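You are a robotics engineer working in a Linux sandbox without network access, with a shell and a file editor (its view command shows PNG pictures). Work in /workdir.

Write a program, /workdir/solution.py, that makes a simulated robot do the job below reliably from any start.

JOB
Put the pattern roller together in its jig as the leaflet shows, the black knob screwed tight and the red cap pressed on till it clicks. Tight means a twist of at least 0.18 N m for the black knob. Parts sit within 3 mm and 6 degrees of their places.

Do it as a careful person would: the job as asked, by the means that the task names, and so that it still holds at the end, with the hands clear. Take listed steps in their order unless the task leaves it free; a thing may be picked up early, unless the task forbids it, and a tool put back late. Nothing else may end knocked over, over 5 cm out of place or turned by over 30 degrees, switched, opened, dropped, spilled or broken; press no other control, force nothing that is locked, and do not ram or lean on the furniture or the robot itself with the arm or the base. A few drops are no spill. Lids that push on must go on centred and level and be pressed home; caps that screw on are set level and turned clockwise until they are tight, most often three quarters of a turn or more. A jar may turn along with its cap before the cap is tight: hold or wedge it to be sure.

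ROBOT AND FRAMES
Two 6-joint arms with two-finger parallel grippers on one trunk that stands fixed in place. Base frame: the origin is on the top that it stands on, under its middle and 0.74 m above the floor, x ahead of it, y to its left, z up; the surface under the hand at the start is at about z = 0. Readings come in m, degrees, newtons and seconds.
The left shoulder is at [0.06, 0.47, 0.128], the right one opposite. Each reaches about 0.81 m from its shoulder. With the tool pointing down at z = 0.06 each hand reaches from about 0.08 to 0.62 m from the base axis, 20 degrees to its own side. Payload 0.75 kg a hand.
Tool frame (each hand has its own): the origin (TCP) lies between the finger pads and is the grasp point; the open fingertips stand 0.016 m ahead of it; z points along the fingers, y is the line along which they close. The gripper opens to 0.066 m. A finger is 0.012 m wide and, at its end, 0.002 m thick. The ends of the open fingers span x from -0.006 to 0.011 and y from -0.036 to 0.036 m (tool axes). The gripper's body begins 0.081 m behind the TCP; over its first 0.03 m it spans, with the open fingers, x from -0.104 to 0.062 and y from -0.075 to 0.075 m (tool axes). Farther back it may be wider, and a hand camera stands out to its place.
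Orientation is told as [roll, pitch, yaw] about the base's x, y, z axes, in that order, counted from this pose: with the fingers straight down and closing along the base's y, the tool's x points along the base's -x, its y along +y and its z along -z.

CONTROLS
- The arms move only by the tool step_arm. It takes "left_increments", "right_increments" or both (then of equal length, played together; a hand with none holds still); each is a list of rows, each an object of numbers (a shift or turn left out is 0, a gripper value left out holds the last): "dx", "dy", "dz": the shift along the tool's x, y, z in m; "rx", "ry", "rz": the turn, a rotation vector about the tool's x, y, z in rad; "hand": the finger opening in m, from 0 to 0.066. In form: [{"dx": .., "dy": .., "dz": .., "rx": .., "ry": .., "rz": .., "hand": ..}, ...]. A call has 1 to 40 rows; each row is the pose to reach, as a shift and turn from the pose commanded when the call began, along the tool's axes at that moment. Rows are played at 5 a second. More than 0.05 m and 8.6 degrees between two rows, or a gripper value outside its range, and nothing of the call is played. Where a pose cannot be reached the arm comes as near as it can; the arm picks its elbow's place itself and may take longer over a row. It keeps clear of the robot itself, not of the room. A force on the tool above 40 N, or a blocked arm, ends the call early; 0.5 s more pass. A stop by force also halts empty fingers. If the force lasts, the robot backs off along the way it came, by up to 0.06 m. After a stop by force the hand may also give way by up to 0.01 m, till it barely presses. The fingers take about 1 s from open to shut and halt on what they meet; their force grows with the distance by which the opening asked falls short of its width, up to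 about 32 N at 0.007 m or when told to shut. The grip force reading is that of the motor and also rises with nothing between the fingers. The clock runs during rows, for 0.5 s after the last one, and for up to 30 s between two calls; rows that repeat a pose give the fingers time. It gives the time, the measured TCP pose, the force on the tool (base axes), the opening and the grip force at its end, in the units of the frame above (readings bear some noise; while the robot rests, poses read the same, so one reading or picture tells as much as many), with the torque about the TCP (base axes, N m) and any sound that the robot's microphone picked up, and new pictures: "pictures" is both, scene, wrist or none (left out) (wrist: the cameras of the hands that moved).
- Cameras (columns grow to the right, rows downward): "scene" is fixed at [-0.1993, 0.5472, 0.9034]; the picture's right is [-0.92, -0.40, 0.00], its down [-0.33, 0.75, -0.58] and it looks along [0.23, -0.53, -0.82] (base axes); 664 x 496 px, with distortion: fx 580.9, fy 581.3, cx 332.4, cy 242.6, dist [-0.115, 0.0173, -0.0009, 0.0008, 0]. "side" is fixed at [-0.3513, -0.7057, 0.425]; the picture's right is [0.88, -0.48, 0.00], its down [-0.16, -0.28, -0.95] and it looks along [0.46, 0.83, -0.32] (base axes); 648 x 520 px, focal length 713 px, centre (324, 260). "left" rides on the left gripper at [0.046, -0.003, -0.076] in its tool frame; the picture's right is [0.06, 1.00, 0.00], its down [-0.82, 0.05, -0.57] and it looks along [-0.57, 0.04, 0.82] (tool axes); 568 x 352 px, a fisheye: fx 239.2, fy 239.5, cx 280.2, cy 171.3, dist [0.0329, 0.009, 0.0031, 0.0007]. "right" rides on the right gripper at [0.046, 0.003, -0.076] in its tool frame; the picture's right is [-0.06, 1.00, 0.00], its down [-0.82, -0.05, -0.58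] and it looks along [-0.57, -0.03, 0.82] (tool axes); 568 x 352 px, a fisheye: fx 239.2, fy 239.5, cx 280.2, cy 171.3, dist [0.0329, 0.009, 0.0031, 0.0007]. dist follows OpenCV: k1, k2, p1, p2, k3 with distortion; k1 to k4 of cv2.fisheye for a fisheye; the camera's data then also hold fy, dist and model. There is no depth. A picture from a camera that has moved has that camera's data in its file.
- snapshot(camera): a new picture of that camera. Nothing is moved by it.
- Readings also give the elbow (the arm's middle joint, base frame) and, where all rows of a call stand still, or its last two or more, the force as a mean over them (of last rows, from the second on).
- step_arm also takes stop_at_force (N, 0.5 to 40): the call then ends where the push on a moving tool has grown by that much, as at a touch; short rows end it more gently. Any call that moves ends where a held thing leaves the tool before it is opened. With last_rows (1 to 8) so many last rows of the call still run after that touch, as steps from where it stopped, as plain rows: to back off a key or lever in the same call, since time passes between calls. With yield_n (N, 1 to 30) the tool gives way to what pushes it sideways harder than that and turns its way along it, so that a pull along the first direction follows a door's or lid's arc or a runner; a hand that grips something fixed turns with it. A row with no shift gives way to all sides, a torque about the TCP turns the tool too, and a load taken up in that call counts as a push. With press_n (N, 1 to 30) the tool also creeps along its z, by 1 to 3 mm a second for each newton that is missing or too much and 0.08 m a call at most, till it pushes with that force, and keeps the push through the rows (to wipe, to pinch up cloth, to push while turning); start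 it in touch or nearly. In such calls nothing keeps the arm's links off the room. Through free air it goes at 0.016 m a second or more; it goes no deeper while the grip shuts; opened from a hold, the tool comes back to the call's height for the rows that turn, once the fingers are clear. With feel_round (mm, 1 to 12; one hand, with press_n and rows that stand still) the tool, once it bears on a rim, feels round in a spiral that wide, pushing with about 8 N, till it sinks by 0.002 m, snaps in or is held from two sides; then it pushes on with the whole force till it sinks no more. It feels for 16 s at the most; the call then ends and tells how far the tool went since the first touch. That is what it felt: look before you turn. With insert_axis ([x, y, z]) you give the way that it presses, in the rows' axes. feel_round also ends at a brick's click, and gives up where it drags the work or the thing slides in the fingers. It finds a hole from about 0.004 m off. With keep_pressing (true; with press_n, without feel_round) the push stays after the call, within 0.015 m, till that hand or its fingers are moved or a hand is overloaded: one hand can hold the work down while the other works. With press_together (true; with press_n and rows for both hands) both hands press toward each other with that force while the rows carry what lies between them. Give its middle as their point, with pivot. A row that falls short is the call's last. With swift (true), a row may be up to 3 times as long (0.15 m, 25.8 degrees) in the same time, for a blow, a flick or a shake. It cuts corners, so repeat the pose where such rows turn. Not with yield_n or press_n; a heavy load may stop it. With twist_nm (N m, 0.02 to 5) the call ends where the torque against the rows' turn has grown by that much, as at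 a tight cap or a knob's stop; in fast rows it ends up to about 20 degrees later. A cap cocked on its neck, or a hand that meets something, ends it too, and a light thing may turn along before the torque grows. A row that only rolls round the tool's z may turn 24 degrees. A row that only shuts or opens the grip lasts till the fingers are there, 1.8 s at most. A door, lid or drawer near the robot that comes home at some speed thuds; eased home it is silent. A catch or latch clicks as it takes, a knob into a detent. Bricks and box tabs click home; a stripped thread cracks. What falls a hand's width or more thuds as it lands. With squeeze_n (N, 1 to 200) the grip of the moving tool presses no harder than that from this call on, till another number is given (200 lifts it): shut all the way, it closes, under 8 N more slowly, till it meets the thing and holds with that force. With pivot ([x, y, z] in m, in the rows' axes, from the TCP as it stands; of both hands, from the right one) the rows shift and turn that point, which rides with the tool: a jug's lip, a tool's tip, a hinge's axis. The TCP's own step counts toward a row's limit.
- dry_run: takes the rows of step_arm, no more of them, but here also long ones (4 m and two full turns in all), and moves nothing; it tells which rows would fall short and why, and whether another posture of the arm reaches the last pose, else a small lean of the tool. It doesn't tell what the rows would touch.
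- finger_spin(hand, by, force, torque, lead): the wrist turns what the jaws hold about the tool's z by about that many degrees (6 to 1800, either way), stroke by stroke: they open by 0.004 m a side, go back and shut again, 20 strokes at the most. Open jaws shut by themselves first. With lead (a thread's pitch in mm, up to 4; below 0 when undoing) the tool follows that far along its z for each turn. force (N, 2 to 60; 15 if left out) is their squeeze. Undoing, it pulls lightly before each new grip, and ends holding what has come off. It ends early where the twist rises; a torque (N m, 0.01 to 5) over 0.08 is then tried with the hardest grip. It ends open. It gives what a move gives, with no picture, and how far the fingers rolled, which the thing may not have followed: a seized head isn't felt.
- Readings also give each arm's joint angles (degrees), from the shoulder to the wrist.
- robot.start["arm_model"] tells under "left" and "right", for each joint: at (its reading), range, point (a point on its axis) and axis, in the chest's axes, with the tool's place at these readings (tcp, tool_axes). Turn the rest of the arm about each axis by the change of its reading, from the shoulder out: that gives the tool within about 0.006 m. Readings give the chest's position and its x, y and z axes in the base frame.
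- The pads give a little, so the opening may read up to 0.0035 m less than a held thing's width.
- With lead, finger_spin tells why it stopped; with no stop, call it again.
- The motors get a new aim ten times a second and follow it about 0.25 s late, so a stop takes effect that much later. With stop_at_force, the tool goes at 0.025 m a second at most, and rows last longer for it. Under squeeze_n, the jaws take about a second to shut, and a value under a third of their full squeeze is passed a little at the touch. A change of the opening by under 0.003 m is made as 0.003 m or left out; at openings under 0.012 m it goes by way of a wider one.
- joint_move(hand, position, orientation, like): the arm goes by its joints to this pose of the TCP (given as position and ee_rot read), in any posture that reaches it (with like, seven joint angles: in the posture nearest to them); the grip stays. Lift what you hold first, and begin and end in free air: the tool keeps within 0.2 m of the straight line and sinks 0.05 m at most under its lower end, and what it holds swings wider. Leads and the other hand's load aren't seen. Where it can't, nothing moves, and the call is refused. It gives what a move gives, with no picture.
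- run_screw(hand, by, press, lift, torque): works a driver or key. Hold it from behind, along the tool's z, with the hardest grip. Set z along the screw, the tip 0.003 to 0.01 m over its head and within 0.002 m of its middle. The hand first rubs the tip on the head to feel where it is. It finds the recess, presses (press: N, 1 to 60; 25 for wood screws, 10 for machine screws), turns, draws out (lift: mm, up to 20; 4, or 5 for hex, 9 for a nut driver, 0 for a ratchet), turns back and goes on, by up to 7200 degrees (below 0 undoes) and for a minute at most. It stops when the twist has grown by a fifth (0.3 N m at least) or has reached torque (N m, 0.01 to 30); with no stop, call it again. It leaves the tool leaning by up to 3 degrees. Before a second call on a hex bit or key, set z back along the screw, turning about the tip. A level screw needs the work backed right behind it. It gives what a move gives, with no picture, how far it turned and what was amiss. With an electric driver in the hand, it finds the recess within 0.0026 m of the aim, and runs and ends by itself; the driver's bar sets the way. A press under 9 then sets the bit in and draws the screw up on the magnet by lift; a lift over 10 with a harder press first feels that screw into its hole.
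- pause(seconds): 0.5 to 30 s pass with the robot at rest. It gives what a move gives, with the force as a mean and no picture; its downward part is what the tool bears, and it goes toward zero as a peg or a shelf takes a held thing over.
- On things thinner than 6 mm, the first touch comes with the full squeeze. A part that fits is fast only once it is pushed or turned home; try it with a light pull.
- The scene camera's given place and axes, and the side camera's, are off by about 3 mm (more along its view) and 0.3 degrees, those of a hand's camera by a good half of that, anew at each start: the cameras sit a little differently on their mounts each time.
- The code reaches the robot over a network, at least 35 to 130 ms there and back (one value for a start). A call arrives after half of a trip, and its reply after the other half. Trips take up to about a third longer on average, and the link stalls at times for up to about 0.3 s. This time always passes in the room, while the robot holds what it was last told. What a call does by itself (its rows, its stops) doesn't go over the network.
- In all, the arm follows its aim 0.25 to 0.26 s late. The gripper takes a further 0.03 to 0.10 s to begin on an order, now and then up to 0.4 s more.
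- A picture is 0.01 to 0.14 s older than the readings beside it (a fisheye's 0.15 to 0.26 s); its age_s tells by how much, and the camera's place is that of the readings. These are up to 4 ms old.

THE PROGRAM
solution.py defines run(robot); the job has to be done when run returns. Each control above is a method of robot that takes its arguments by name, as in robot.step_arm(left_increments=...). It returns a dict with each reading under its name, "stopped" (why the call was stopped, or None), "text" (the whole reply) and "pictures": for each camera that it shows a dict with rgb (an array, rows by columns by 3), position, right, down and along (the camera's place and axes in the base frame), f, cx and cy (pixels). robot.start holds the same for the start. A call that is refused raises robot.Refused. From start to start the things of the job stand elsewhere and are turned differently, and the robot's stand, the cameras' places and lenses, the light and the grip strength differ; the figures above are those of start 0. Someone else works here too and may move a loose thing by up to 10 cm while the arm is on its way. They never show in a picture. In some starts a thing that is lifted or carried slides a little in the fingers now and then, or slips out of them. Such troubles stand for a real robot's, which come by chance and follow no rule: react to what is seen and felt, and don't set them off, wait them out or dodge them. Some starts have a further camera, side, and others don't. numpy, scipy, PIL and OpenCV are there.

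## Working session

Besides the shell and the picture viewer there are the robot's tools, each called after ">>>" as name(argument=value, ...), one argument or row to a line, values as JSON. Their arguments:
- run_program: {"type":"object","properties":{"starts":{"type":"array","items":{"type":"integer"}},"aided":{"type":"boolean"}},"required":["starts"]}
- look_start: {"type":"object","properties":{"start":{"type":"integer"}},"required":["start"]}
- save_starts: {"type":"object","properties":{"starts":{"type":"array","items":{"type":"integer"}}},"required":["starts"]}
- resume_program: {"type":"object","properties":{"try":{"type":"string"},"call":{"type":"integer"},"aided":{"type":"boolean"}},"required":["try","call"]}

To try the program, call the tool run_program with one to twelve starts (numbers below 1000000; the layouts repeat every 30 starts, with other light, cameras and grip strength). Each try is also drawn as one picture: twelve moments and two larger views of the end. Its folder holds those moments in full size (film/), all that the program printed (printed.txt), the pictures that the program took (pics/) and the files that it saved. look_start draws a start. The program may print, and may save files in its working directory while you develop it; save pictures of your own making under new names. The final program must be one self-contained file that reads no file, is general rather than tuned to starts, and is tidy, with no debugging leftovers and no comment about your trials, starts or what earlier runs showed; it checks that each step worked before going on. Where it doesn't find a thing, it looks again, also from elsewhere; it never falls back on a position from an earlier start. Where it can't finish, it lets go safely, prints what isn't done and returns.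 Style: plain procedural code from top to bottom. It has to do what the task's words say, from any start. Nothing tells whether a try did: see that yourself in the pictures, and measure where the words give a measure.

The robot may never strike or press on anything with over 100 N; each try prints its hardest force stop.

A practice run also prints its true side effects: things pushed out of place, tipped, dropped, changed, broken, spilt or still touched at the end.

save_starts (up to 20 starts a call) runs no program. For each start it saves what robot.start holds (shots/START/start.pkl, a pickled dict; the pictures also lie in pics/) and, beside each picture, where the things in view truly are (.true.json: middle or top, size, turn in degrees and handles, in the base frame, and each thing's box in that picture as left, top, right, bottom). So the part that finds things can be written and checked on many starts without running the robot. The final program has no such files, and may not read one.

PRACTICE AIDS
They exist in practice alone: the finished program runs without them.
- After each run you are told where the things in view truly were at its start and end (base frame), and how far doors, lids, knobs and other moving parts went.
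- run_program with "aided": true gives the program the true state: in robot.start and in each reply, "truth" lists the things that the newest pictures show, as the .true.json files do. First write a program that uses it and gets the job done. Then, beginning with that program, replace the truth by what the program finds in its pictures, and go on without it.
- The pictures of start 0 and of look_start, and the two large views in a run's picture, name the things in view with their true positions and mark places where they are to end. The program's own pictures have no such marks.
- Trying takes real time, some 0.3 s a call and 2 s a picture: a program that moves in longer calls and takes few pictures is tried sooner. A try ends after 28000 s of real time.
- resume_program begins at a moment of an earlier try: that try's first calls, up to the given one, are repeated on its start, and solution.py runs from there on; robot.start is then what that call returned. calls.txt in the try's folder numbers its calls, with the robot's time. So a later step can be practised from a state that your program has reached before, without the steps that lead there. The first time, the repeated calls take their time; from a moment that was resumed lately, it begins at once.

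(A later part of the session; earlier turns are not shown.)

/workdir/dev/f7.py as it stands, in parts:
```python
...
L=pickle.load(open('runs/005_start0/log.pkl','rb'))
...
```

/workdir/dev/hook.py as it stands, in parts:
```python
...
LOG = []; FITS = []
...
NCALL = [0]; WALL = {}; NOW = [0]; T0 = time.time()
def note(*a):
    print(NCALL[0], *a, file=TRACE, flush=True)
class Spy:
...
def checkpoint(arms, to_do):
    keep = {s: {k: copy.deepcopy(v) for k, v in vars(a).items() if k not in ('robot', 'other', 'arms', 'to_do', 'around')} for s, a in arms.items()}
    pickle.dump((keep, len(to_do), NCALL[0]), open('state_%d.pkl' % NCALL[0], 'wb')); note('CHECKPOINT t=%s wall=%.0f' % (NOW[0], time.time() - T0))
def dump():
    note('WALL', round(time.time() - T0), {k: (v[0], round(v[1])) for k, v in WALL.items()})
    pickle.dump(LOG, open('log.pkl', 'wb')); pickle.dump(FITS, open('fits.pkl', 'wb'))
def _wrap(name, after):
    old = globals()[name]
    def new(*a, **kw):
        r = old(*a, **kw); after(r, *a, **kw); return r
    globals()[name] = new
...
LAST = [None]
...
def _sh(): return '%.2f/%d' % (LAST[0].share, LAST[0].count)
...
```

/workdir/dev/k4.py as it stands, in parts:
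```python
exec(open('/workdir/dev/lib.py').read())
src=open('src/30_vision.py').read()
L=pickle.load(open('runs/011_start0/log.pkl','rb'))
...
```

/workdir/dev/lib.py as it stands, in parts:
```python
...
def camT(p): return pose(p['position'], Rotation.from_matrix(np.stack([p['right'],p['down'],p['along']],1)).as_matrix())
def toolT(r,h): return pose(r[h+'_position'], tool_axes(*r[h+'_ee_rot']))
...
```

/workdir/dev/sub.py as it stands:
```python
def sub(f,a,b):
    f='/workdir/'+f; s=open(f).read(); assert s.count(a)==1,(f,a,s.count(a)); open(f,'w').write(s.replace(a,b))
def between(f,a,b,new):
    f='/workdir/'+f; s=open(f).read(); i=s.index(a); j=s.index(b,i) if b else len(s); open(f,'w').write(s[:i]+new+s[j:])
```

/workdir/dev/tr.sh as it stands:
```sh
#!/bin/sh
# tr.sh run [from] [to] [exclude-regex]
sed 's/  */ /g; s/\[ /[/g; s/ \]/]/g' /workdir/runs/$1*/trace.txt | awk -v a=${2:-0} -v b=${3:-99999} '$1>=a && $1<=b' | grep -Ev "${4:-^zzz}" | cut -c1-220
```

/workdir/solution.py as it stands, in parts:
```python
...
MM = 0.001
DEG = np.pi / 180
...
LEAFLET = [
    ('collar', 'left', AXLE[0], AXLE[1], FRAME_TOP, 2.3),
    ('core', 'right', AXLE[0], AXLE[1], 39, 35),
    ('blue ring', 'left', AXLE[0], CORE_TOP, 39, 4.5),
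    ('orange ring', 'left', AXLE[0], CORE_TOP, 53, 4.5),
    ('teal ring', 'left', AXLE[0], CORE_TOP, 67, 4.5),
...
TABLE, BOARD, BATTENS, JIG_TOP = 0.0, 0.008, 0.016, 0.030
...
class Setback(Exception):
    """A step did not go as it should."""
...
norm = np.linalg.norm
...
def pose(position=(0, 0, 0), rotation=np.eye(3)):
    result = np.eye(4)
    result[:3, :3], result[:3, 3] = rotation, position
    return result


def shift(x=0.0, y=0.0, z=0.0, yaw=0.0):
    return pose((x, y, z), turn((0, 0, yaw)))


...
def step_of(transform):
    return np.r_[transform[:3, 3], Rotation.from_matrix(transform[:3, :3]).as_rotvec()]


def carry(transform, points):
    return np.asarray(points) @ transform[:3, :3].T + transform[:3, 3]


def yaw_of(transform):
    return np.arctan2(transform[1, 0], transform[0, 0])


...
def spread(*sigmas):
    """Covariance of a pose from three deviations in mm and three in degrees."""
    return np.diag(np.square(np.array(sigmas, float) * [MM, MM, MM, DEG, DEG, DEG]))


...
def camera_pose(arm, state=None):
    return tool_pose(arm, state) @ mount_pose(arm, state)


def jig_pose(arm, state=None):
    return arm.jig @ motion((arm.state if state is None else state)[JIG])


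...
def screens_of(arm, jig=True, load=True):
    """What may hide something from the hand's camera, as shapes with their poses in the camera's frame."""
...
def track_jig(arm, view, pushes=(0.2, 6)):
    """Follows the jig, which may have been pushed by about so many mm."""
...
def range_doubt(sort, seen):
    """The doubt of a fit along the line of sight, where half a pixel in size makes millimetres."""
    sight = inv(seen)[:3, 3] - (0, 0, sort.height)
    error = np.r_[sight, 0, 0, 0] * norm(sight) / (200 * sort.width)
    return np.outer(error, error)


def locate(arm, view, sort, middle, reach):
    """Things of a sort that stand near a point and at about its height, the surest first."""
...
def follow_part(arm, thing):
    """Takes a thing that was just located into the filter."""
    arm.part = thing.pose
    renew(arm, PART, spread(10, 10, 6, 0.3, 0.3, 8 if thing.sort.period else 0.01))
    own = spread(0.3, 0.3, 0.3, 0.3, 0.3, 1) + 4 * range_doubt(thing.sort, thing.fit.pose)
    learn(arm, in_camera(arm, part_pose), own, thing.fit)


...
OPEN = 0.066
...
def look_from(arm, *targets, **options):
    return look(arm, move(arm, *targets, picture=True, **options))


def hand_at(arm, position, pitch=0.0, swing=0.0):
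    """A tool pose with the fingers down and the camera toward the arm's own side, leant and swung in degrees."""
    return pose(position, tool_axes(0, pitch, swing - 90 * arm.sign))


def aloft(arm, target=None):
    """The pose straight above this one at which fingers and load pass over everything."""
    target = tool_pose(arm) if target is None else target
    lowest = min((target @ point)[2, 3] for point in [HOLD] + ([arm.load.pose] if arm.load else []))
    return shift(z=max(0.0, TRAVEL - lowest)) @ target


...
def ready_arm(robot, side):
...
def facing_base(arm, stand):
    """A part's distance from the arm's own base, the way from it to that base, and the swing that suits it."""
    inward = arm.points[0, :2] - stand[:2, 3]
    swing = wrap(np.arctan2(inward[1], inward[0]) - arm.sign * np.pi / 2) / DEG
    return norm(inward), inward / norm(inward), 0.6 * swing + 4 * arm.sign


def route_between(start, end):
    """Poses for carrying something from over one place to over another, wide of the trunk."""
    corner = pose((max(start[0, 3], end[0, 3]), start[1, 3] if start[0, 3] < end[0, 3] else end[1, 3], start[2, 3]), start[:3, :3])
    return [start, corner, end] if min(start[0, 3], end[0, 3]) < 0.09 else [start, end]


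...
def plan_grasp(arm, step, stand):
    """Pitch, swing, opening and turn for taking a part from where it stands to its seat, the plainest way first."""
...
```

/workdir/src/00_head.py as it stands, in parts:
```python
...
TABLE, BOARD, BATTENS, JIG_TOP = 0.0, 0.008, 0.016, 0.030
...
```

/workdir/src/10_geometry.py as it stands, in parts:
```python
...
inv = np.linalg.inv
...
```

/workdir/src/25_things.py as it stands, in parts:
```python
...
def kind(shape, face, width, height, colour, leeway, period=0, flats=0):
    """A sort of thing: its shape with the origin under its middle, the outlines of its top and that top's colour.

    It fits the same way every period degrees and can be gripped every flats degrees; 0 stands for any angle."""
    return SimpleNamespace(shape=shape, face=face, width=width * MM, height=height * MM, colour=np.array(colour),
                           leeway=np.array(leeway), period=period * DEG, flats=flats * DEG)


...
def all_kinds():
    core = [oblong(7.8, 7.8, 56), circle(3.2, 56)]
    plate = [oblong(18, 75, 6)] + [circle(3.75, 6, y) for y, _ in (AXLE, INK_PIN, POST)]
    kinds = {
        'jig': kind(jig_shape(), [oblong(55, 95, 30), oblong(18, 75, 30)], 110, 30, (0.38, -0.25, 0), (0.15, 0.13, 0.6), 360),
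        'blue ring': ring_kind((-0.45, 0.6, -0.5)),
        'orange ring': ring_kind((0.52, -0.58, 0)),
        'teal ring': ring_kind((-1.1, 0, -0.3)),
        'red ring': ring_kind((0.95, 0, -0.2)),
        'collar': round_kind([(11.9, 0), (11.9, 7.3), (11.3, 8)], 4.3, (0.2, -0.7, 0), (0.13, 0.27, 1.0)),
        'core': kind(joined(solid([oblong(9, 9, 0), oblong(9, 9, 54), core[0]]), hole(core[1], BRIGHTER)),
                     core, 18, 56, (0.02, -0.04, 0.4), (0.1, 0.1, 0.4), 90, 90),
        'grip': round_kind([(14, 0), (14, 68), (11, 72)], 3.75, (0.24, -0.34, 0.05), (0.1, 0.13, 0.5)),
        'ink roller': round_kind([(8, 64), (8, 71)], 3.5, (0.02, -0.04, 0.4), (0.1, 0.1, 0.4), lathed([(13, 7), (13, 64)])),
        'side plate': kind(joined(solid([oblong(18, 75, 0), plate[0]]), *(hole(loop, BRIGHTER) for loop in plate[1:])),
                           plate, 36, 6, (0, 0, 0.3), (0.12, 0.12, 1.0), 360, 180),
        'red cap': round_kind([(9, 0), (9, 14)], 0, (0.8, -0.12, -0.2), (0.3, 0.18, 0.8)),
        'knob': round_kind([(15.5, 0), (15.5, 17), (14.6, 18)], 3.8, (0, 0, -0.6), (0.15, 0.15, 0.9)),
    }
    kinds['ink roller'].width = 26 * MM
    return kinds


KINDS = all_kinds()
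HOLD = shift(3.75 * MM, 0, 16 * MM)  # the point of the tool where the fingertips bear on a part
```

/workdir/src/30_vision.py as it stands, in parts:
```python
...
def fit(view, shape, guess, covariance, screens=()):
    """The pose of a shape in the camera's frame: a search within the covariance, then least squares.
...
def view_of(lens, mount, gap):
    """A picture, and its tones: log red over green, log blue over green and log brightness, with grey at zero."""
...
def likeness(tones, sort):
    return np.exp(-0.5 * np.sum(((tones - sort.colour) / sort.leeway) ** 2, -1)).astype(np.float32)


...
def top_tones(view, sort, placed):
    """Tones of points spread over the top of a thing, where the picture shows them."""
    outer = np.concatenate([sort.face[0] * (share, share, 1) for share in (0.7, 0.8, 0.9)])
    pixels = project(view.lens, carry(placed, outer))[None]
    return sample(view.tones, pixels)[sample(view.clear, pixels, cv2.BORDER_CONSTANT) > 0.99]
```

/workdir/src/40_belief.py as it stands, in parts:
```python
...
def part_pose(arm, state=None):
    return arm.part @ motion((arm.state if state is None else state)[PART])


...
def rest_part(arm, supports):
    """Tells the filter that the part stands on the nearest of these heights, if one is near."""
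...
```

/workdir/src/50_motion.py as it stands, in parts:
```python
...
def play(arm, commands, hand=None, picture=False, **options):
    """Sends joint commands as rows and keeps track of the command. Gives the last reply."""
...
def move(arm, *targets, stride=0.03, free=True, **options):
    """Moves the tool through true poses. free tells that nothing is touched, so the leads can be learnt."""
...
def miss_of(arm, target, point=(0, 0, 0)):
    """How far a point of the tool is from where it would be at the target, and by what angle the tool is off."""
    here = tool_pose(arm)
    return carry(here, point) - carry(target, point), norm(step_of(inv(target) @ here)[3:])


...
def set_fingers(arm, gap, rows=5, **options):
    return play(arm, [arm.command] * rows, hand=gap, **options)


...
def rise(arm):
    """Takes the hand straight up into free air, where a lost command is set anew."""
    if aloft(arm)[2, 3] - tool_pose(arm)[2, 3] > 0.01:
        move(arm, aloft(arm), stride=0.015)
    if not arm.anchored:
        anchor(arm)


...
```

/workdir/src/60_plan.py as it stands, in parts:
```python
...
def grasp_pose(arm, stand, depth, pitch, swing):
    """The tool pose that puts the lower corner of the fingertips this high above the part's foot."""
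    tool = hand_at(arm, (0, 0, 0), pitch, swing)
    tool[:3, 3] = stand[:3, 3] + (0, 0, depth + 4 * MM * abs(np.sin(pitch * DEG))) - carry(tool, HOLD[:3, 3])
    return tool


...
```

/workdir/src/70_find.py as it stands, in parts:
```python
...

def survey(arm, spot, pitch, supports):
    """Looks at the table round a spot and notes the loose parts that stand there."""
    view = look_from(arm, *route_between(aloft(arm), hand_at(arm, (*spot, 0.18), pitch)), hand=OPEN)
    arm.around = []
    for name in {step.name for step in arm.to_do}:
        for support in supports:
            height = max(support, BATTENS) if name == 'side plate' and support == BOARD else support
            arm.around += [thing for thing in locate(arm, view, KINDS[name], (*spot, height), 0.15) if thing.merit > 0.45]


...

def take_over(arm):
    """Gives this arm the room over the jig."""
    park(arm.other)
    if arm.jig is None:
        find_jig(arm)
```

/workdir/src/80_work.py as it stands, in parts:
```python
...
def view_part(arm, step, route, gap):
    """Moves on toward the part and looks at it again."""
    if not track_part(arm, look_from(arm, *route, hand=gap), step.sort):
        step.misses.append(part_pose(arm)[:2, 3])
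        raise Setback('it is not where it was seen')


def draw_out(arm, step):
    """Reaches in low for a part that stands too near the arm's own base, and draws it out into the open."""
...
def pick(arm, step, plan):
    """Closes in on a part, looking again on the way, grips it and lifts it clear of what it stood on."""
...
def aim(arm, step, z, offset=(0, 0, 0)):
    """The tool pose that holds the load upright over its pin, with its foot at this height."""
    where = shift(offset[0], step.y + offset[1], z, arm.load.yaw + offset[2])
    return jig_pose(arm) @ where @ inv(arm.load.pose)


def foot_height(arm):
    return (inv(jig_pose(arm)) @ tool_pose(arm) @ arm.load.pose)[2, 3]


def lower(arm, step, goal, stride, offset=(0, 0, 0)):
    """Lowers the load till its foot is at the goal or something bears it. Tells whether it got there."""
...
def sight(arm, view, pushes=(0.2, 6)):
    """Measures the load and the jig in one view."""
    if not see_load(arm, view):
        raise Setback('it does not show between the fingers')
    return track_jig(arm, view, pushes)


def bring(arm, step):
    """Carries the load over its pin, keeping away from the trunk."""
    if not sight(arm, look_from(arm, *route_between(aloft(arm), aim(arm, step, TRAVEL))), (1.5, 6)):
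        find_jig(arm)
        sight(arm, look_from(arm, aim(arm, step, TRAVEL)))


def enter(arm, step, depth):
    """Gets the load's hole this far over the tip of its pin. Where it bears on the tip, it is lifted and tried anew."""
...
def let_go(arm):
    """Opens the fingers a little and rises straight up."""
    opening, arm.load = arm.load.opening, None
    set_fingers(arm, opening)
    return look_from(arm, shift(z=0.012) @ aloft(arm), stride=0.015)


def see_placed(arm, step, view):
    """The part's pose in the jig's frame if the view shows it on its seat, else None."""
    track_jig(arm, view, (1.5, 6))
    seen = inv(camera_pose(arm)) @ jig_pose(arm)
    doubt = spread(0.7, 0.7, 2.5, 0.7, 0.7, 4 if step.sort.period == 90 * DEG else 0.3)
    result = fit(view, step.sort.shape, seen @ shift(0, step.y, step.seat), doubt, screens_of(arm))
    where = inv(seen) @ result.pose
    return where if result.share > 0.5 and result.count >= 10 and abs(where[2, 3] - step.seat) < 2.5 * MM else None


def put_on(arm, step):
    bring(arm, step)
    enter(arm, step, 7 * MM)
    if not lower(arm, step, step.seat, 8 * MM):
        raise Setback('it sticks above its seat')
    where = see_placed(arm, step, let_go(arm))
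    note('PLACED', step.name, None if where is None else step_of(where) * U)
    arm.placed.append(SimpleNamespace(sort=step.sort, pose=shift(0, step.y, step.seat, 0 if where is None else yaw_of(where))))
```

```bash
cd /workdir && cat > dev/c1.py <<'E'
exec(open('/workdir/dev/lib.py').read())
import collections
T=collections.defaultdict(list)
for d in sorted(glob.glob('/workdir/runs/01[0-9]_*')):
    try: L=pickle.load(open(d+'/log.pkl','rb')); F=pickle.load(open(d+'/fits.pkl','rb'))
    except Exception as e: continue
    cache={}
    for f in F:
        if len(f)>5 and f[1] in('collar',) and f[4]>0.8 and f[3].sum()>30:
            r=L[f[0]][2]
            if not r.get('pictures'): continue
            h=list(r['pictures'])[0]; p=r['pictures'][h]
            if f[0] in cache: continue
            cache[f[0]]=v=view_of(p,inv(toolT(r,h))@camT(p),r[h+'_finger_gap'])
            t=top_tones(v,KINDS[f[1]],f[5])
            if len(t): print(d[-12:],f[0],np.median(t,0),'%.2f'%f[4])
E
python dev/c1.py | awk '{printf "%s | ", $0; if (NR%3==0) print ""}' | sed 's/  */ /g' | cut -c1-200 | head -40; cat dev/f7.py | head -40
```

```text
s/012_start0 8 [ 0.23 -0.83 -0.25] 0.98 | s/012_start0 13 [ 0.25 -0.88 -0.76] 0.85 | s/012_start0 35 [ 0.19 -0.73 0.19] 0.97 | 
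s/012_start0 38 [ 0.24 -0.85 -0.63] 0.91 | s/013_start0 8 [ 0.22 -0.8 -0.18] 0.98 | s/013_start0 13 [ 0.25 -0.86 -0.71] 0.90 | 
s/013_start0 32 [ 0.21 -0.82 0.15] 0.86 | s/013_start0 38 [ 0.24 -0.85 -0.22] 0.88 | s/013_start0 39 [ 0.01 -0.05 0.59] 0.80 | 
s/013_start0 40 [-0. -0.1 0.62] 0.84 | s/013_start0 58 [ 0.01 -0.16 0.57] 0.90 | s/013_start0 64 [ 0.03 -0.07 0.24] 0.87 | 
s/013_start0 102 [ 0.1 -0.59 0.35] 0.95 | s/013_start0 131 [ 0.12 -0.6 0.35] 0.97 | s/013_start0 160 [ 0.12 -0.62 0.34] 0.96 | 
s/013_start0 185 [ 0.11 -0.6 0.35] 0.97 | s/013_start0 209 [ 0.11 -0.6 0.35] 0.96 | s/013_start0 254 [ 0.01 -0.11 0.74] 1.00 | 
s/013_start0 735 [ 0.12 -0.62 0.34] 0.98 | s/013_start0 1216 [ 0.12 -0.6 0.36] 0.98 | s/015_start0 8 [ 0.22 -0.8 -0.19] 0.99 | 
s/015_start0 10 [ 0.24 -0.84 -0.52] 0.90 | s/015_start0 11 [ 0.23 -0.85 -0.58] 0.88 | s/015_start0 19 [ 0.24 -0.83 -0.62] 0.85 | 
s/015_start0 20 [ 0.24 -0.81 -0.63] 0.85 | s/015_start0 39 [ 0.12 -0.51 0.24] 0.98 | s/015_start0 81 [ 0.12 -0.62 0.33] 0.95 | 
s/015_start0 109 [ 0.1 -0.59 0.36] 0.96 | s/015_start0 138 [ 0.12 -0.61 0.34] 0.95 | s/015_start0 163 [ 0.11 -0.6 0.35] 0.94 | 
s/015_start0 188 [ 0.12 -0.62 0.34] 0.99 | s/015_start0 189 [ 0.2 -0.79 0.25] 0.95 | s/015_start0 190 [ 0.22 -0.84 -0.02] 0.96 | 
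s/015_start0 200 [ 0.02 -0.01 0.59] 0.95 | s/015_start0 202 [ 0.02 -0.05 0.68] 0.99 | s/015_start0 203 [ 0.24 -0.82 -0.38] 0.95 | 
s/015_start0 207 [ 0.02 -0.03 0.66] 0.96 | s/015_start0 209 [ 0.02 -0.06 0.68] 0.98 | s/015_start0 210 [ 0.24 -0.8 -0.36] 0.99 | 
s/015_start0 214 [ 0.02 -0.04 0.66] 0.94 | s/015_start0 216 [ 0.02 -0.06 0.68] 0.99 | s/015_start0 217 [ 0.24 -0.81 -0.35] 0.98 | 
/015_start49 8 [ 0.2 -0.8 -0.07] 0.91 | /015_start49 18 [ 0.25 -0.87 -0.75] 0.93 | /015_start49 42 [ 0.21 -0.71 -0.44] 0.90 | 
/015_start49 48 [ 0.02 -0.06 0.31] 0.86 | /015_start49 82 [ 0.2 -0.79 -0.11] 0.93 | 
exec(open('/workdir/dev/lib.py').read())
from scipy.optimize import least_squares
# finger outline: fit lines in tool frame + per-picture mount
MOUNT={'left':motion(np.array([46.41,-2.82,-74.9,-28.09,-26.44,83.64])/U),'right':motion(np.array([46.46,2.77,-76.79,-26.88,-28.53,90.22])/U)}
L=pickle.load(open('runs/005_start0/log.pkl','rb'))
D=[(0,h,r) for n,kw,r in L if n.endswith(':gap') for h in r['pictures'] if r[h+'_finger_gap']>.02]
for s in range(1,30):
    r=pickle.load(open(f'shots/{s}/start.pkl','rb')); D+=[(s,'left',r),(s,'right',r)]
def shape(p,gap):
    tips=[]
    for side in (-1,1):
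        def loop(x0,x1,y0,y1,z):
            a,b=sorted([side*(gap/2+y0*MM),side*(gap/2+y1*MM)]); return np.array([(x1*MM,b,z*MM),(x0*MM,b,z*MM),(x0*MM,a,z*MM),(x1*MM,a,z*MM)])
        tip=solid([loop(p[0],p[1],p[2],p[3],-24),loop(p[4],p[5],p[6],p[7],p[8])],creases=(),contrast=(-.58,-.58,-.58,0),spacing=1.5*MM)
        tip.edges=tip.edges[tip.edges[:,2]>-20*MM]; tips.append(tip)
    return joined(*tips)
p=np.array([-10,15,0,15,-1.5,7.6,0,1.5,15.5]); T={}
V=[]
for s,h,r in D:
    v=mkview(r,h); v.clear=np.ones_like(v.clear); V.append(v)
for it in range(5):
    A=np.zeros((9,9)); b=np.zeros(9); FF=[]; grp={}
    for (s,h,r),v in zip(D,V):
        f=fit(v,shape(p,r[h+'_finger_gap']),inv(MOUNT[h]),spread(1.5,1.5,1.5,.2,.2,.2)); FF.append(f)
        X=f.edges.points*1000; t=(X[:,2]+24)/(p[8]+24); g=f.edges.jacobian[:,:3]*MM; sg=np.sign(X[:,1])
        x0=p[0]+t*(p[4]-p[0]); x1=p[1]+t*(p[5]-p[1]); y0=p[2]+t*(p[6]-p[2]); y1=p[3]+t*(p[7]-p[3])
        u=(X[:,0]-x0)/(x1-x0); w=(abs(X[:,1])-r[h+'_finger_gap']*500-y0)/(y1-y0); gy=g[:,1]*sg
        Jd=np.c_[g[:,0]*(1-t)*(1-u),g[:,0]*(1-t)*u,gy*(1-t)*(1-w),gy*(1-t)*w,g[:,0]*t*(1-u),g[:,0]*t*u,gy*t*(1-w),gy*t*w,g[:,2]*t]
        grp.setdefault((s,h),[]).append((f.edges.jacobian,Jd,f.miss+f.edges.jacobian@step_of(MOUNT[h]@f.pose),f.found/(1+f.miss**2)**2/.4**2/3))
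    for k,g in grp.items():
        Jp,Jd,m,w=[np.concatenate(a) for a in zip(*g)]; C=inv(Jp.T*w@Jp+inv(spread(1.5,1.5,1.5,.2,.2,.2))); B=Jd.T*w@Jp
        A+=Jd.T*w@Jd-B@C@B.T; b+=Jd.T@(w*m)-B@C@(Jp.T@(w*m))
    p=p+np.linalg.solve(A+np.eye(9)*.5,b); print(p,np.mean([f.share for f in FF]))
E=np.array([step_of(MOUNT[h]@f.pose)*U for (s,h,r),f in zip(D,FF)]); print(E[:10],E[10:].mean(0),E[10:].std(0))
sheet([draw(V[i].lens['rgb'],[FF[i]],3)[300:760,380:1300] for i in (0,1,8,9,12,13)],2)
```

```bash
cd /workdir && cat > /tmp/e1.py <<'E'
exec(open('/workdir/dev/sub.py').read())
sub('src/25_things.py','''    """A sort of thing: its shape with the origin under its middle, the outlines of its top and that top's colour.

    It fits the same way every period degrees and can be gripped every flats degrees; 0 stands for any angle."""
    return SimpleNamespace(shape=shape, face=face, width=width * MM, height=height * MM, colour=np.array(colour),
                           leeway=np.array(leeway), period=period * DEG, flats=flats * DEG)''','''    """A sort of thing: its shape with the origin under its middle, the outlines of its top and that top's colour.

    It fits the same way every period degrees and can be gripped every flats degrees; 0 stands for any angle."""
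    return SimpleNamespace(shape=shape, face=face, width=width * MM, height=height * MM, looks=[(colour, leeway)],
                           period=period * DEG, flats=flats * DEG)''')
sub('src/25_things.py','''    kinds['ink roller'].width = 26 * MM
''','''    kinds['ink roller'].width = 26 * MM
    kinds['collar'].looks.append(((0.03, -0.15, 0.55), (0.1, 0.25, 0.25)))  # brass that mirrors a lamp
''')
sub('src/30_vision.py','''    return np.exp(-0.5 * np.sum(((tones - sort.colour) / sort.leeway) ** 2, -1)).astype(np.float32)''',
'''    misses = [np.sum(((tones - colour) / leeway) ** 2, -1) for colour, leeway in sort.looks]
    return np.exp(-0.5 * np.min(misses, 0)).astype(np.float32)''')
between('src/70_find.py','def survey(','def take_over(','''def same_sight(eye, one, other):
    """Whether two findings lie on one line of sight, so that only one of them can be true."""
    rays = [carry(thing.pose, (0, 0, thing.sort.height)) - eye for thing in (one, other)]
    angle = norm(rays[0] / norm(rays[0]) - rays[1] / norm(rays[1]))
    return angle < max(thing.sort.width / 2.5 / norm(ray) for thing, ray in zip((one, other), rays))


def over_jig(arm, where):
    return all(np.abs((inv(jig_pose(arm)) @ where)[:2, 3]) < KINDS['jig'].face[0][0, :2])


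def survey(arm, spot, pitch, supports):
    """Looks at the table round a spot and notes the loose parts that stand there."""
    view = look_from(arm, *route_between(aloft(arm), hand_at(arm, (*spot, 0.18), pitch)), hand=OPEN)
    things = []
    for name in {step.name for step in arm.to_do}:
        for support in supports:
            height = BATTENS if name == 'side plate' and support == BOARD else support
            things += [thing for thing in locate(arm, view, KINDS[name], (*spot, height), 0.15)
                       if thing.merit > 0.5 and over_jig(arm, thing.pose) == (support == JIG_TOP)]
    arm.around = []
    for thing in sorted(things, key=lambda thing: -thing.merit):
        if not any(same_sight(camera_pose(arm)[:3, 3], thing, other) for other in arm.around):
            arm.around.append(thing)


def sightings(arms, step):
    """Looks for a loose part, first on its own side of the jig, then from other places. Yields arm and thing."""
    home = arms[step.side]
    spots = [(home, (0.11, 0.26 if home.sign > 0 else -0.18), 16, [BOARD])]
    for seeker in (home, home.other):
        spots += [(seeker, (x, y * seeker.sign), pitch, [BOARD, JIG_TOP]) for x, y, pitch in
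                  ((0.12, 0.2, 5), (0.03, 0.24, 10), (0.2, 0.27, 10), (0.13, 0.06, 0), (0.21, 0.1, 0))]
    for merit in (0.7, 0.5):
        for seeker, spot, pitch, supports in spots:
            take_over(seeker)
            survey(seeker, spot, pitch, supports)
            things = [thing for thing in seeker.around if thing.sort is step.sort and thing.merit > merit
                      and sum(norm(thing.pose[:2, 3] - place) < 8 * MM for place in step.misses) < 2]
            if things:
                yield seeker, max(things[:1 + (step.name == 'collar')], key=lambda thing: facing_base(seeker, thing.pose)[0])


''')
between('src/80_work.py','def see_placed(',None,'''def see_placed(arm, step, view):
    """The part's pose in the jig's frame if the view shows it on its seat, else None."""
    track_jig(arm, view, (1.5, 6))
    seen = inv(camera_pose(arm)) @ jig_pose(arm)
    doubt = spread(0.5, 0.5, 2.5, 0.7, 0.7, 4 if step.sort.period == 90 * DEG else 0.3)
    result = fit(view, step.sort.shape, seen @ shift(0, step.y, step.seat), doubt, screens_of(arm))
    where = inv(seen) @ result.pose
    leeway = 2.5 * MM + 2 * np.sqrt(range_doubt(step.sort, result.pose)[2, 2])
    return where if result.share > 0.5 and result.count >= 10 and abs(where[2, 3] - step.seat) < leeway else None


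def push_down(arm, step):
    """Slides the load down its pin to its seat."""
    for offset in ((0, 0, 0), (0.7 * MM, 0, 0), (-0.7 * MM, 0, 0)):
        if lower(arm, step, step.seat, 8 * MM, offset):
            return
        sight(arm, look_from(arm, aim(arm, step, foot_height(arm) - 1 * MM), free=False))
        if foot_height(arm) < step.seat + 3.5 * MM:
            return
    raise Setback('it sticks above its seat')


def put_on(arm, step):
    bring(arm, step)
    enter(arm, step, 7 * MM)
    push_down(arm, step)
    where = see_placed(arm, step, let_go(arm))
    arm.placed.append(SimpleNamespace(sort=step.sort, pose=shift(0, step.y, step.seat, 0 if where is None else yaw_of(where))))
''')
E
python /tmp/e1.py
cat >> dev/hook.py <<'E'
_wrap('see_placed', lambda r, arm, step, *a: note('PLACED', step.name, r is not None, _sh(), step_of(inv(inv(camera_pose(arm)) @ jig_pose(arm)) @ LAST[0].pose) * U))
def make_steps():
    return [SimpleNamespace(name=name, sort=KINDS[name], side=side, y=y * MM, entry=entry * MM, seat=seat * MM, depth=depth * MM, misses=[], setbacks=0)
            for name, side, y, entry, seat, depth in LEAFLET]
def restore(robot, blob):
    import base64, zlib
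    keep, left, n = pickle.loads(zlib.decompress(base64.b64decode(blob))); NCALL[0] = n; LOG.extend([('skip', None, {})] * (n - 1) + [LOG[0]])
    arms = {s: SimpleNamespace(**k) for s, k in keep.items()}; steps = make_steps(); to_do = steps[len(steps) - left:]
    placed = [SimpleNamespace(sort=s.sort, pose=p) for s, p in zip(steps, keep['left']['placed'])]
    for side, other in (('left', 'right'), ('right', 'left')):
        a = arms[side]; a.robot, a.other, a.placed, a.to_do, a.around = robot, arms[other], placed, to_do, []
        if a.load: a.load.sort = to_do[0].sort
    return arms, to_do
E
cat > dev/resume.sh <<'E'
#!/bin/sh
# resume.sh testfile RUN call -> solution.py with the checkpoint embedded as STATE
cd /workdir; sh dev/build.sh "$1"
python - "$2" "$3" <<'P' >> solution.py
import sys,glob,pickle,base64,zlib
keep,left,n=pickle.load(open(glob.glob('/workdir/runs/%s*/state_%s.pkl'%tuple(sys.argv[1:3]))[0],'rb'))
for k in keep.values():
    k['placed']=[p.pose for p in k['placed']]
    if k['load']: k['load'].sort=None
print('STATE = %r'%base64.b64encode(zlib.compress(pickle.dumps((keep,left,n)))))
P
E
cat > dev/t6.py <<'E'
STATE = None
def setup(robot):
    arms = {side: ready_arm(robot, side) for side in ('left', 'right')}
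    to_do = make_steps(); placed = []
    for side, other in (('left', 'right'), ('right', 'left')):
        arms[side].other, arms[side].placed, arms[side].to_do = arms[other], placed, to_do
    return arms, to_do

def fetch(arms, step):
    for arm, thing in sightings(arms, step):
        follow_part(arm, thing)
        distance = facing_base(arm, thing.pose)[0]
        plan = distance > 0.12 and plan_grasp(arm, step, thing.pose)
        if plan:
            pick(arm, step, plan); return arm
        if distance < 0.14:
            draw_out(arm, step); return fetch(arms, step)
    raise Setback('not found')

def run(robot):
    robot = Spy(robot)
    try:
        arms, to_do = restore(robot, STATE) if STATE else setup(robot)
        while len(to_do) > 2:
            step = to_do[0]; note('STEP', step.name)
            arm = fetch(arms, step)
            put_on(arm, step); to_do.pop(0); checkpoint(arms, to_do)
    except Setback as e:
        note('SETBACK', e); print('setback', e)
    finally:
        dump()
E
sh dev/resume.sh dev/t6.py 015_start0 187; tail -c 300 solution.py
```

```text
YPZsI0Jq9Sk7LR8+xf2yBhoWFn+d+75/7l7/737jl0/Pfuuf8Pds/Zhf7ZvjlHfHF1DJUrbsSx3o/hYDzO6KJfmp2QjAcWDdarP/TCpTk4fMe6LfGwkOmdzT6ncF7nHQrX3nliTKvEDD7bWONKUq+Z7Ladx6kc2frec8wDUHHkjnzhL4hR0j/+vHgZUB5RjAqWkcHDlELjaXf5jzeaKQhHVMW7jWEnioJZYrJf4722zfRDV6nkH9Vsk+FeXY3JzeXGqybPYwMP6DxMhoiNZolhnp5qDGoPQxNE/wdq2+rJ'
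```

>>> resume_program(
  try="015_start0",
  call=187,
)

```text
start 0: the program ran to its end; ended at 392 s after 15 calls; force stops 0; side effects: none; picture: runs/016_start0/film.png
truly, at the start (base frame, m): blue wave ring middle [0.139, 0.207, 0.015], turned -95.0 degrees; orange diamond ring middle [0.051, 0.3, 0.015], turned -83.0 degrees; teal bubble ring middle [0.146, 0.292, 0.015], turned -71.0 degrees; red zigzag ring middle [0.044, 0.215, 0.015], turned -59.0 degrees; brass collar middle [0.079, 0.359, 0.012], turned 85.0 degrees; brass collar middle [0.129, 0.355, 0.012], turned 85.0 degrees; square core middle [0.145, -0.128, 0.036], turned -92.0 degrees; ink roller middle [0.143, -0.193, 0.044], turned -92.0 degrees; wooden grip middle [0.141, -0.258, 0.044], turned -92.0 degrees; side plate middle [0.019, -0.189, 0.019], turned -92.0 degrees; black knob middle [0.082, -0.231, 0.017], turned 88.0 degrees; red axle cap middle [0.084, -0.151, 0.016], turned 88.0 degrees; pattern roller leaflet middle [0.406, 0.001, 0.133], turned -92.0 degrees; roller frame middle [0.125, 0.03, 0.072], turned -90.0 degrees; roller jig middle [0.125, 0.03, 0.015], turned -90.0 degrees; teal t-shirt middle [0.509, 0.553, 0.03], its own corners (two of the hem, then the upper outer ends) [[0.543, 0.542, 0.002], [0.534, 0.484, 0.002], [0.553, 0.521, 0.023], [0.474, 0.553, 0.002]], the middle of its top edge [0.476, 0.49, 0.003], 21% lying open
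truly, at the end (base frame, m): blue wave ring middle [0.125, 0.086, 0.045], turned -90.0 degrees; orange diamond ring middle [0.125, 0.087, 0.059], turned -90.0 degrees; teal bubble ring middle [0.126, 0.087, 0.073], turned -90.0 degrees; red zigzag ring middle [0.125, 0.087, 0.087], turned -90.0 degrees; brass collar middle [0.067, 0.29, 0.012], turned 90.0 degrees; square core middle [0.125, 0.087, 0.066], turned -90.0 degrees; ink roller middle [0.143, -0.194, 0.044], turned -92.0 degrees; wooden grip middle [0.141, -0.259, 0.044], turned -92.0 degrees; side plate middle [0.019, -0.19, 0.019], turned -92.0 degrees; black knob middle [0.082, -0.232, 0.017], turned 88.0 degrees; red axle cap middle [0.085, -0.152, 0.016], turned 88.0 degrees; ring board middle [0.08, 0.28, 0.004], turned -94.0 degrees; large blue pan middle [0.197, -0.432, 0.008], turned -88.0 degrees; large pink pan middle [0.27, -0.432, 0.008], turned -84.0 degrees; large red pan middle [0.197, -0.492, 0.008], turned -94.0 degrees; roller parts board middle [0.081, -0.192, 0.011], turned -92.0 degrees
setback it is not where it was seen
```

```bash
cd /workdir && sh dev/tr.sh 016 | cut -c1-260; head -3 runs/016*/calls.txt; tail -2 runs/016*/calls.txt; python dev/ov.py 016 2 1.2 200 201 202
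```

```text
187 STEP collar
188 mv l F [110. 260. 180.] miss [-0.3 -1.7 2.7] 0.9 F [0.4, -5.1, 0.6] 
188 survey [('collar', [80, 361, 5], 0.89)]
189 mv l F [86.3 324.9 69.] miss [0.7 -0.5 1.] 0.1 F [-0.1, -0.8, 2.2] 
189 part True 0.92/101 [79.3 361.4 4.6 0. -0. 0.]
190 mv l F [85.7 324.9 30.3] miss [0.6 1.4 0.5] 0.2 F [-0.5, -0.3, 2.8] 
190 part True 0.96/106 [79.5 360.8 6.3 0.1 -0. 0.]
191 mv l F [85.5 326.9 23.6] miss [0. 0.2 -0.] 0.1 F [0.2, -0.5, 2.4] 
192 mv l F [85. 329.9 21.6] miss [0.3 -1.8 0.5] 0.4 F [2.6, -4.6, 3.4] 
193 mv l F [85. 329.9 21.6] miss [-0. -1.4 0.4] 0.3 F [2.5, -5.5, 6.7] 
194 mv l F [85. 329.9 21.6] miss [0.1 -0.8 0.2] 0.1 F [-0.5, -3.2, 10.9] 
195 mv l c [81.8 347.5 21.6] miss [-0. -1.3 0.2] 0.3 F [1.5, -7.2, 6.8] 
198 mv l c [84.5 336.5 34.] miss [-0.1 -2. 0.7] 0.2 F [0.3, 0.8, -3.3] 
199 mv l F [84.5 334.5 154.9] miss [-0.3 -1.3 0.3] 0.3 F [-0.1, 0.1, -3.4] 
200 mv l F [110. 260. 180.] miss [-0.7 0.7 -1.] 0.3 F [0.9, -0.3, -3.3] 
200 survey [('collar', [61, 377, 8], 0.95)]
201 mv l F [62.1 339.7 71.8] miss [0.2 1.7 -2.7] 0.4 F [0.4, -1.1, 2.3] 
201 part True 0.95/105 [60.4 376.9 6.1 0.1 0. -0.]
202 mv l F [61.5 339.9 31.9] miss [0.4 -0.5 1.8] 0.3 F [0.6, 0.2, 1.9] 
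202 part False 0.07/8 [60.4 376.9 6.1 0.1 0. -0.]
202 SETBACK it is not where it was seen
202 WALL 519 {'step_armP': (6, 27), 'step_arm': (9, 25)}
1 0.9 s joint_move
2 1.7 s joint_move
3 7.1 s step_arm
201 390.4 s step_arm
202 392.1 s step_arm
```

View /workdir/dev/a.png

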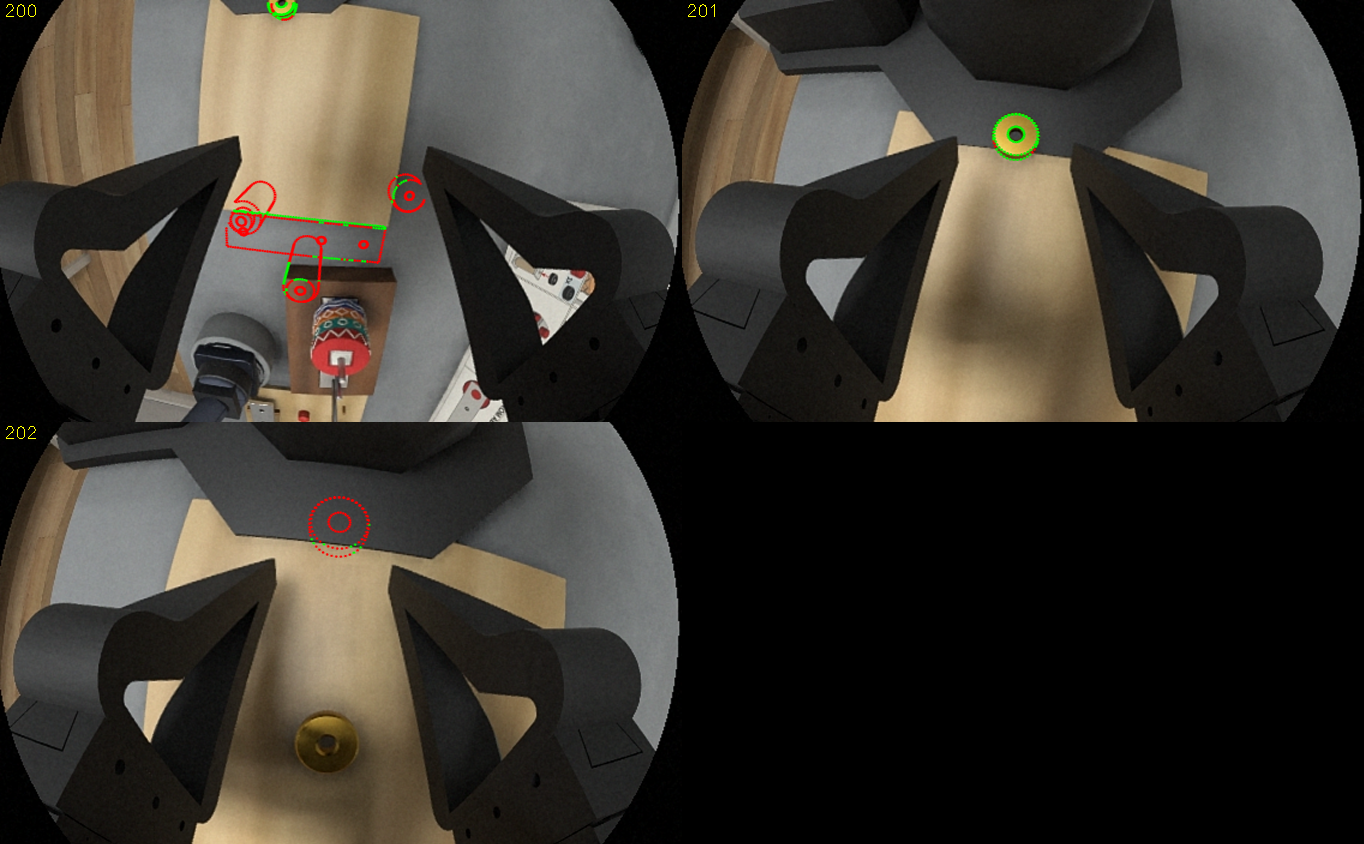

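```bash
cd /workdir && python - <<'E'
import pickle,numpy as np
np.set_printoptions(suppress=True,precision=4,linewidth=200)
for run,rng in (('016_start0',range(190,199)),('015_start0',range(190,199))):
    L=pickle.load(open('/workdir/runs/%s/log.pkl'%run,'rb'))
    for i in rng:
        n,kw,r=L[i]
        print(i,n,len(kw.get('left_increments',[])),r['left_position'],r['left_ee_rot'],r['left_contact_force'],r['left_torque'],r['left_finger_gap'],r['left_finger_force'])
print(L[195][2]['text'])
E
ls runs/016_start0/film
```

```text
190 step_arm 5 [0.0796, 0.3252, 0.031] [-0.5, 39.8, -75.8] [-0.5, -0.3, 2.8] [0.1, -0.06, -0.01] 0.04 0.1
191 step_arm 4 [0.0789, 0.326, 0.0237] [-0.4, 39.8, -75.9] [0.2, -0.5, 2.4] [0.1, -0.02, 0.04] 0.04 0.2
192 step_arm 3 [0.0786, 0.3269, 0.0222] [-0.3, 39.4, -75.7] [2.6, -4.6, 3.4] [0.06, 0.07, -0.01] 0.04 0.1
193 step_arm 2 [0.0783, 0.3273, 0.0221] [-0.3, 39.5, -75.9] [2.5, -5.5, 6.7] [0.01, 0.08, 0.0] 0.04 0.1
194 step_arm 2 [0.0784, 0.3279, 0.0219] [-0.3, 39.7, -75.9] [-0.5, -3.2, 10.9] [-0.02, -0.04, 0.0] 0.04 0.0
195 step_arm 15 [0.075, 0.345, 0.0219] [-0.3, 39.5, -75.7] [1.5, -7.2, 6.8] [0.15, 0.03, -0.07] 0.04 0.1
196 step_arm 6 [0.0746, 0.3469, 0.0223] [-0.3, 39.6, -75.7] [-0.7, -2.6, 1.3] [0.08, 0.02, 0.03] 0.0 25.5
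197 step_arm 4 [0.0756, 0.3471, 0.022] [-0.2, 39.5, -75.8] [0.8, -2.6, 4.9] [0.11, 0.04, -0.06] 0.0398 0.1
198 step_arm 3 [0.0777, 0.3333, 0.0347] [-0.5, 39.3, -76.0] [0.3, 0.8, -3.3] [-0.13, -0.02, -0.04] 0.04 0.0
190 step_arm 5 [0.0794, 0.3258, 0.0295] [-0.5, 39.6, -76.1] [1.3, -0.6, 2.8] [0.07, -0.05, 0.03] 0.04 0.1
191 step_arm 4 [0.079, 0.3255, 0.0232] [-0.5, 39.7, -76.2] [1.3, 0.3, 1.5] [0.09, -0.05, -0.02] 0.04 0.0
192 step_arm 3 [0.0783, 0.3276, 0.0222] [-0.7, 39.4, -76.5] [1.9, -5.5, 0.9] [0.1, -0.06, -0.01] 0.04 0.4
193 step_arm 2 [0.0783, 0.3278, 0.0221] [-0.7, 39.4, -76.5] [2.3, -4.4, 5.8] [0.11, -0.08, -0.12] 0.04 0.1
194 step_arm 15 [0.0742, 0.3455, 0.0224] [-0.5, 39.5, -76.3] [2.2, -4.5, 1.4] [0.13, -0.05, -0.13] 0.04 0.1
195 step_arm 6 [0.0745, 0.3462, 0.0223] [-0.4, 39.5, -76.3] [0.7, -2.0, 0.6] [0.09, -0.03, -0.08] 0.0216 31.4
196 step_arm 11 [0.0847, 0.2902, 0.0223] [-0.7, 39.6, -76.5] [-1.5, 3.5, 1.5] [-0.1, -0.04, 0.06] 0.0216 31.7
197 step_arm 4 [0.0845, 0.29, 0.0225] [-1.0, 39.6, -76.9] [-1.5, 2.8, 0.9] [0.0, -0.03, 0.07] 0.0398 0.0
198 step_arm 3 [0.0873, 0.277, 0.0342] [-1.2, 39.5, -76.9] [-0.3, 0.0, -3.4] [-0.11, -0.02, -0.06] 0.0398 0.0
time_s: 374.6
left_position: [0.0745, 0.3462, 0.0223]
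left_ee_rot: [-0.4, 39.5, -76.3]
left_contact_force: [0.7, -2.0, 0.6]
left_mean force: [1.59, -2.81, 0.83]
left_torque: [0.09, -0.03, -0.08]
left_finger_gap: 0.0216
left_finger_force: 31.4
left_joint angles: [79.5, 4.1, 0.0, 141.3, 2.5, 74.2, 1.7]
left_elbow: [0.0749, 0.3899, 0.4231]
right_position: [0.1855, -0.3185, 0.2265]
right_ee_rot: [4.2, -4.6, 86.5]
right_contact_force: [1.0, -0.6, -0.2]
right_mean force: [-0.06, -0.06, -0.02]
right_torque: [-0.04, 0.0, 0.01]
right_finger_gap: 0.0299
right_finger_force: 0.1
right_joint angles: [44.0, -31.6, 0.0, 119.6, 6.2, 91.4, -42.5]
right_elbow: [-0.0171, -0.5439, 0.415]
left joints allow a turn about the tool's z of: [170.0, -170.0]
chest position: [0.0, -0.0002, 0.128]
chest axes: [[1.0, 0.0, 0.0], [0.0, 1.0, 0.0], [0.0, 0.0, 1.0]]
00_0s.png
01_28s.png
02_47s.png
03_70s.png
04_97s.png
05_116s.png
06_146s.png
07_172s.png
08_216s.png
09_270s.png
10_320s.png
11_392s.png
```

```bash
cd /workdir && cat > dev/t7.py <<'E'
STATE = None
def locate_collar(arm, step):
    survey(arm, (0.10, 0.28), 16, [BOARD])
    thing = [t for t in arm.around if t.sort is step.sort][0]
    follow_part(arm, thing)
def short_of(arm, distance, lift):
    stand = part_pose(arm)
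    _, inward, swing = facing_base(arm, stand)
    return shift(*-distance * inward, lift) @ grasp_pose(arm, stand, 1.3 * MM, 40, swing)
def drag(arm, step, back, press):
    view_part(arm, step, [aloft(arm), aloft(arm, short_of(arm, .025, 0)), short_of(arm, .025, 0.05)], 0.04)
    view_part(arm, step, [short_of(arm, .02, 0.016)], 0.04)
    rest_part(arm, [TABLE, BOARD])
    p0 = part_pose(arm)[:3, 3]
    move(arm, short_of(arm, back, 0.013), stride=0.005, hand=0)
    set_fingers(arm, 0, 4)
    for z in (9, 7.3, 7.3 - press): move(arm, short_of(arm, back, z * MM), stride=0.003, free=False)
    move(arm, short_of(arm, back + 0.03, (7.3 - press) * MM), stride=0.005, free=False)
    move(arm, short_of(arm, back + 0.03, 0.02), stride=0.005, free=False)
    rise(arm)
    locate_collar(arm, step); note('DRAG', back, press, (part_pose(arm)[:3, 3] - p0) * 1000)
def pinch(arm, step, short):
    view_part(arm, step, [aloft(arm), aloft(arm, short_of(arm, .025, 0)), short_of(arm, .025, 0.05)], 0.04)
    view_part(arm, step, [short_of(arm, .024, 0.012)], 0.04)
    rest_part(arm, [TABLE, BOARD])
    p0 = part_pose(arm)[:3, 3]
    move(arm, short_of(arm, .021, 2 * MM), stride=0.005)
    move(arm, short_of(arm, short, 0), stride=0.003, free=False)
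    o = miss_of(arm, short_of(arm, 0, 0), HOLD[:3, 3])[0]
    set_fingers(arm, 0, 6); g = arm.gap
    r = play(arm, [arm.command] * 2, picture=True)
    set_fingers(arm, 0.04, 4)
    move(arm, short_of(arm, 0.02, 0.014), free=False)
    rise(arm)
    locate_collar(arm, step); note('PINCH', short, o * 1000, 'gap', g, (part_pose(arm)[:3, 3] - p0) * 1000)
def run(robot):
    robot = Spy(robot)
    try:
        arms, to_do = restore(robot, STATE); arm = arms['left']; step = to_do[0]
        locate_collar(arm, step)
        for f, a in ((drag, (0.003, 3)), (drag, (0.002, 2)), (pinch, (-.004,)), (pinch, (0,)), (pinch, (.0015,)), (pinch, (.003,)), (pinch, (.0045,)), (pinch, (.006,))):
            try: f(arm, step, *a)
            except Setback as e:
                note('SETBACK', e); rise(arm); locate_collar(arm, step)
    finally:
        dump()
E
sh dev/resume.sh dev/t7.py 015_start0 187
```

```text
(no output)
```

>>> resume_program(
  try="015_start0",
  call=187,
)

```text
start 0: the program ran to its end; ended at 478 s after 48 calls; force stops 6, the hardest at 48 N; side effects: none; picture: runs/017_start0/film.png
truly, at the start (base frame, m): blue wave ring middle [0.139, 0.207, 0.015], turned -95.0 degrees; orange diamond ring middle [0.051, 0.3, 0.015], turned -83.0 degrees; teal bubble ring middle [0.146, 0.292, 0.015], turned -71.0 degrees; red zigzag ring middle [0.044, 0.215, 0.015], turned -59.0 degrees; brass collar middle [0.079, 0.359, 0.012], turned 85.0 degrees; brass collar middle [0.129, 0.355, 0.012], turned 85.0 degrees; square core middle [0.145, -0.128, 0.036], turned -92.0 degrees; ink roller middle [0.143, -0.193, 0.044], turned -92.0 degrees; wooden grip middle [0.141, -0.258, 0.044], turned -92.0 degrees; side plate middle [0.019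, -0.189, 0.019], turned -92.0 degrees; black knob middle [0.082, -0.231, 0.017], turned 88.0 degrees; red axle cap middle [0.084, -0.151, 0.016], turned 88.0 degrees; pattern roller leaflet middle [0.406, 0.001, 0.133], turned -92.0 degrees; roller frame middle [0.125, 0.03, 0.072], turned -90.0 degrees; roller jig middle [0.125, 0.03, 0.015], turned -90.0 degrees; teal t-shirt middle [0.509, 0.553, 0.03], its own corners (two of the hem, then the upper outer ends) [[0.543, 0.542, 0.002], [0.534, 0.484, 0.002], [0.553, 0.521, 0.023], [0.474, 0.553, 0.002]], the middle of its top edge [0.476, 0.49, 0.003], 21% lying open
truly, at the end (base frame, m): blue wave ring middle [0.126, 0.086, 0.045], turned -90.0 degrees; orange diamond ring middle [0.126, 0.086, 0.059], turned -90.0 degrees; teal bubble ring middle [0.126, 0.085, 0.073], turned -90.0 degrees; red zigzag ring middle [0.126, 0.085, 0.087], turned -90.0 degrees; brass collar middle [0.088, 0.307, 0.012], turned 85.0 degrees; square core middle [0.126, 0.086, 0.066], turned -90.0 degrees; ink roller middle [0.143, -0.194, 0.044], turned -92.0 degrees; wooden grip middle [0.141, -0.259, 0.044], turned -92.0 degrees; side plate middle [0.019, -0.19, 0.019], turned -92.0 degrees; black knob middle [0.082, -0.232, 0.017], turned 88.0 degrees; red axle cap middle [0.085, -0.152, 0.016], turned 88.0 degrees; ring board middle [0.094, 0.274, 0.004], turned -95.0 degrees; large blue pan middle [0.197, -0.432, 0.008], turned -88.0 degrees; large pink pan middle [0.27, -0.432, 0.008], turned -84.0 degrees; large red pan middle [0.197, -0.492, 0.008], turned -94.0 degrees; roller parts board middle [0.081, -0.192, 0.011], turned -92.0 degrees
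```

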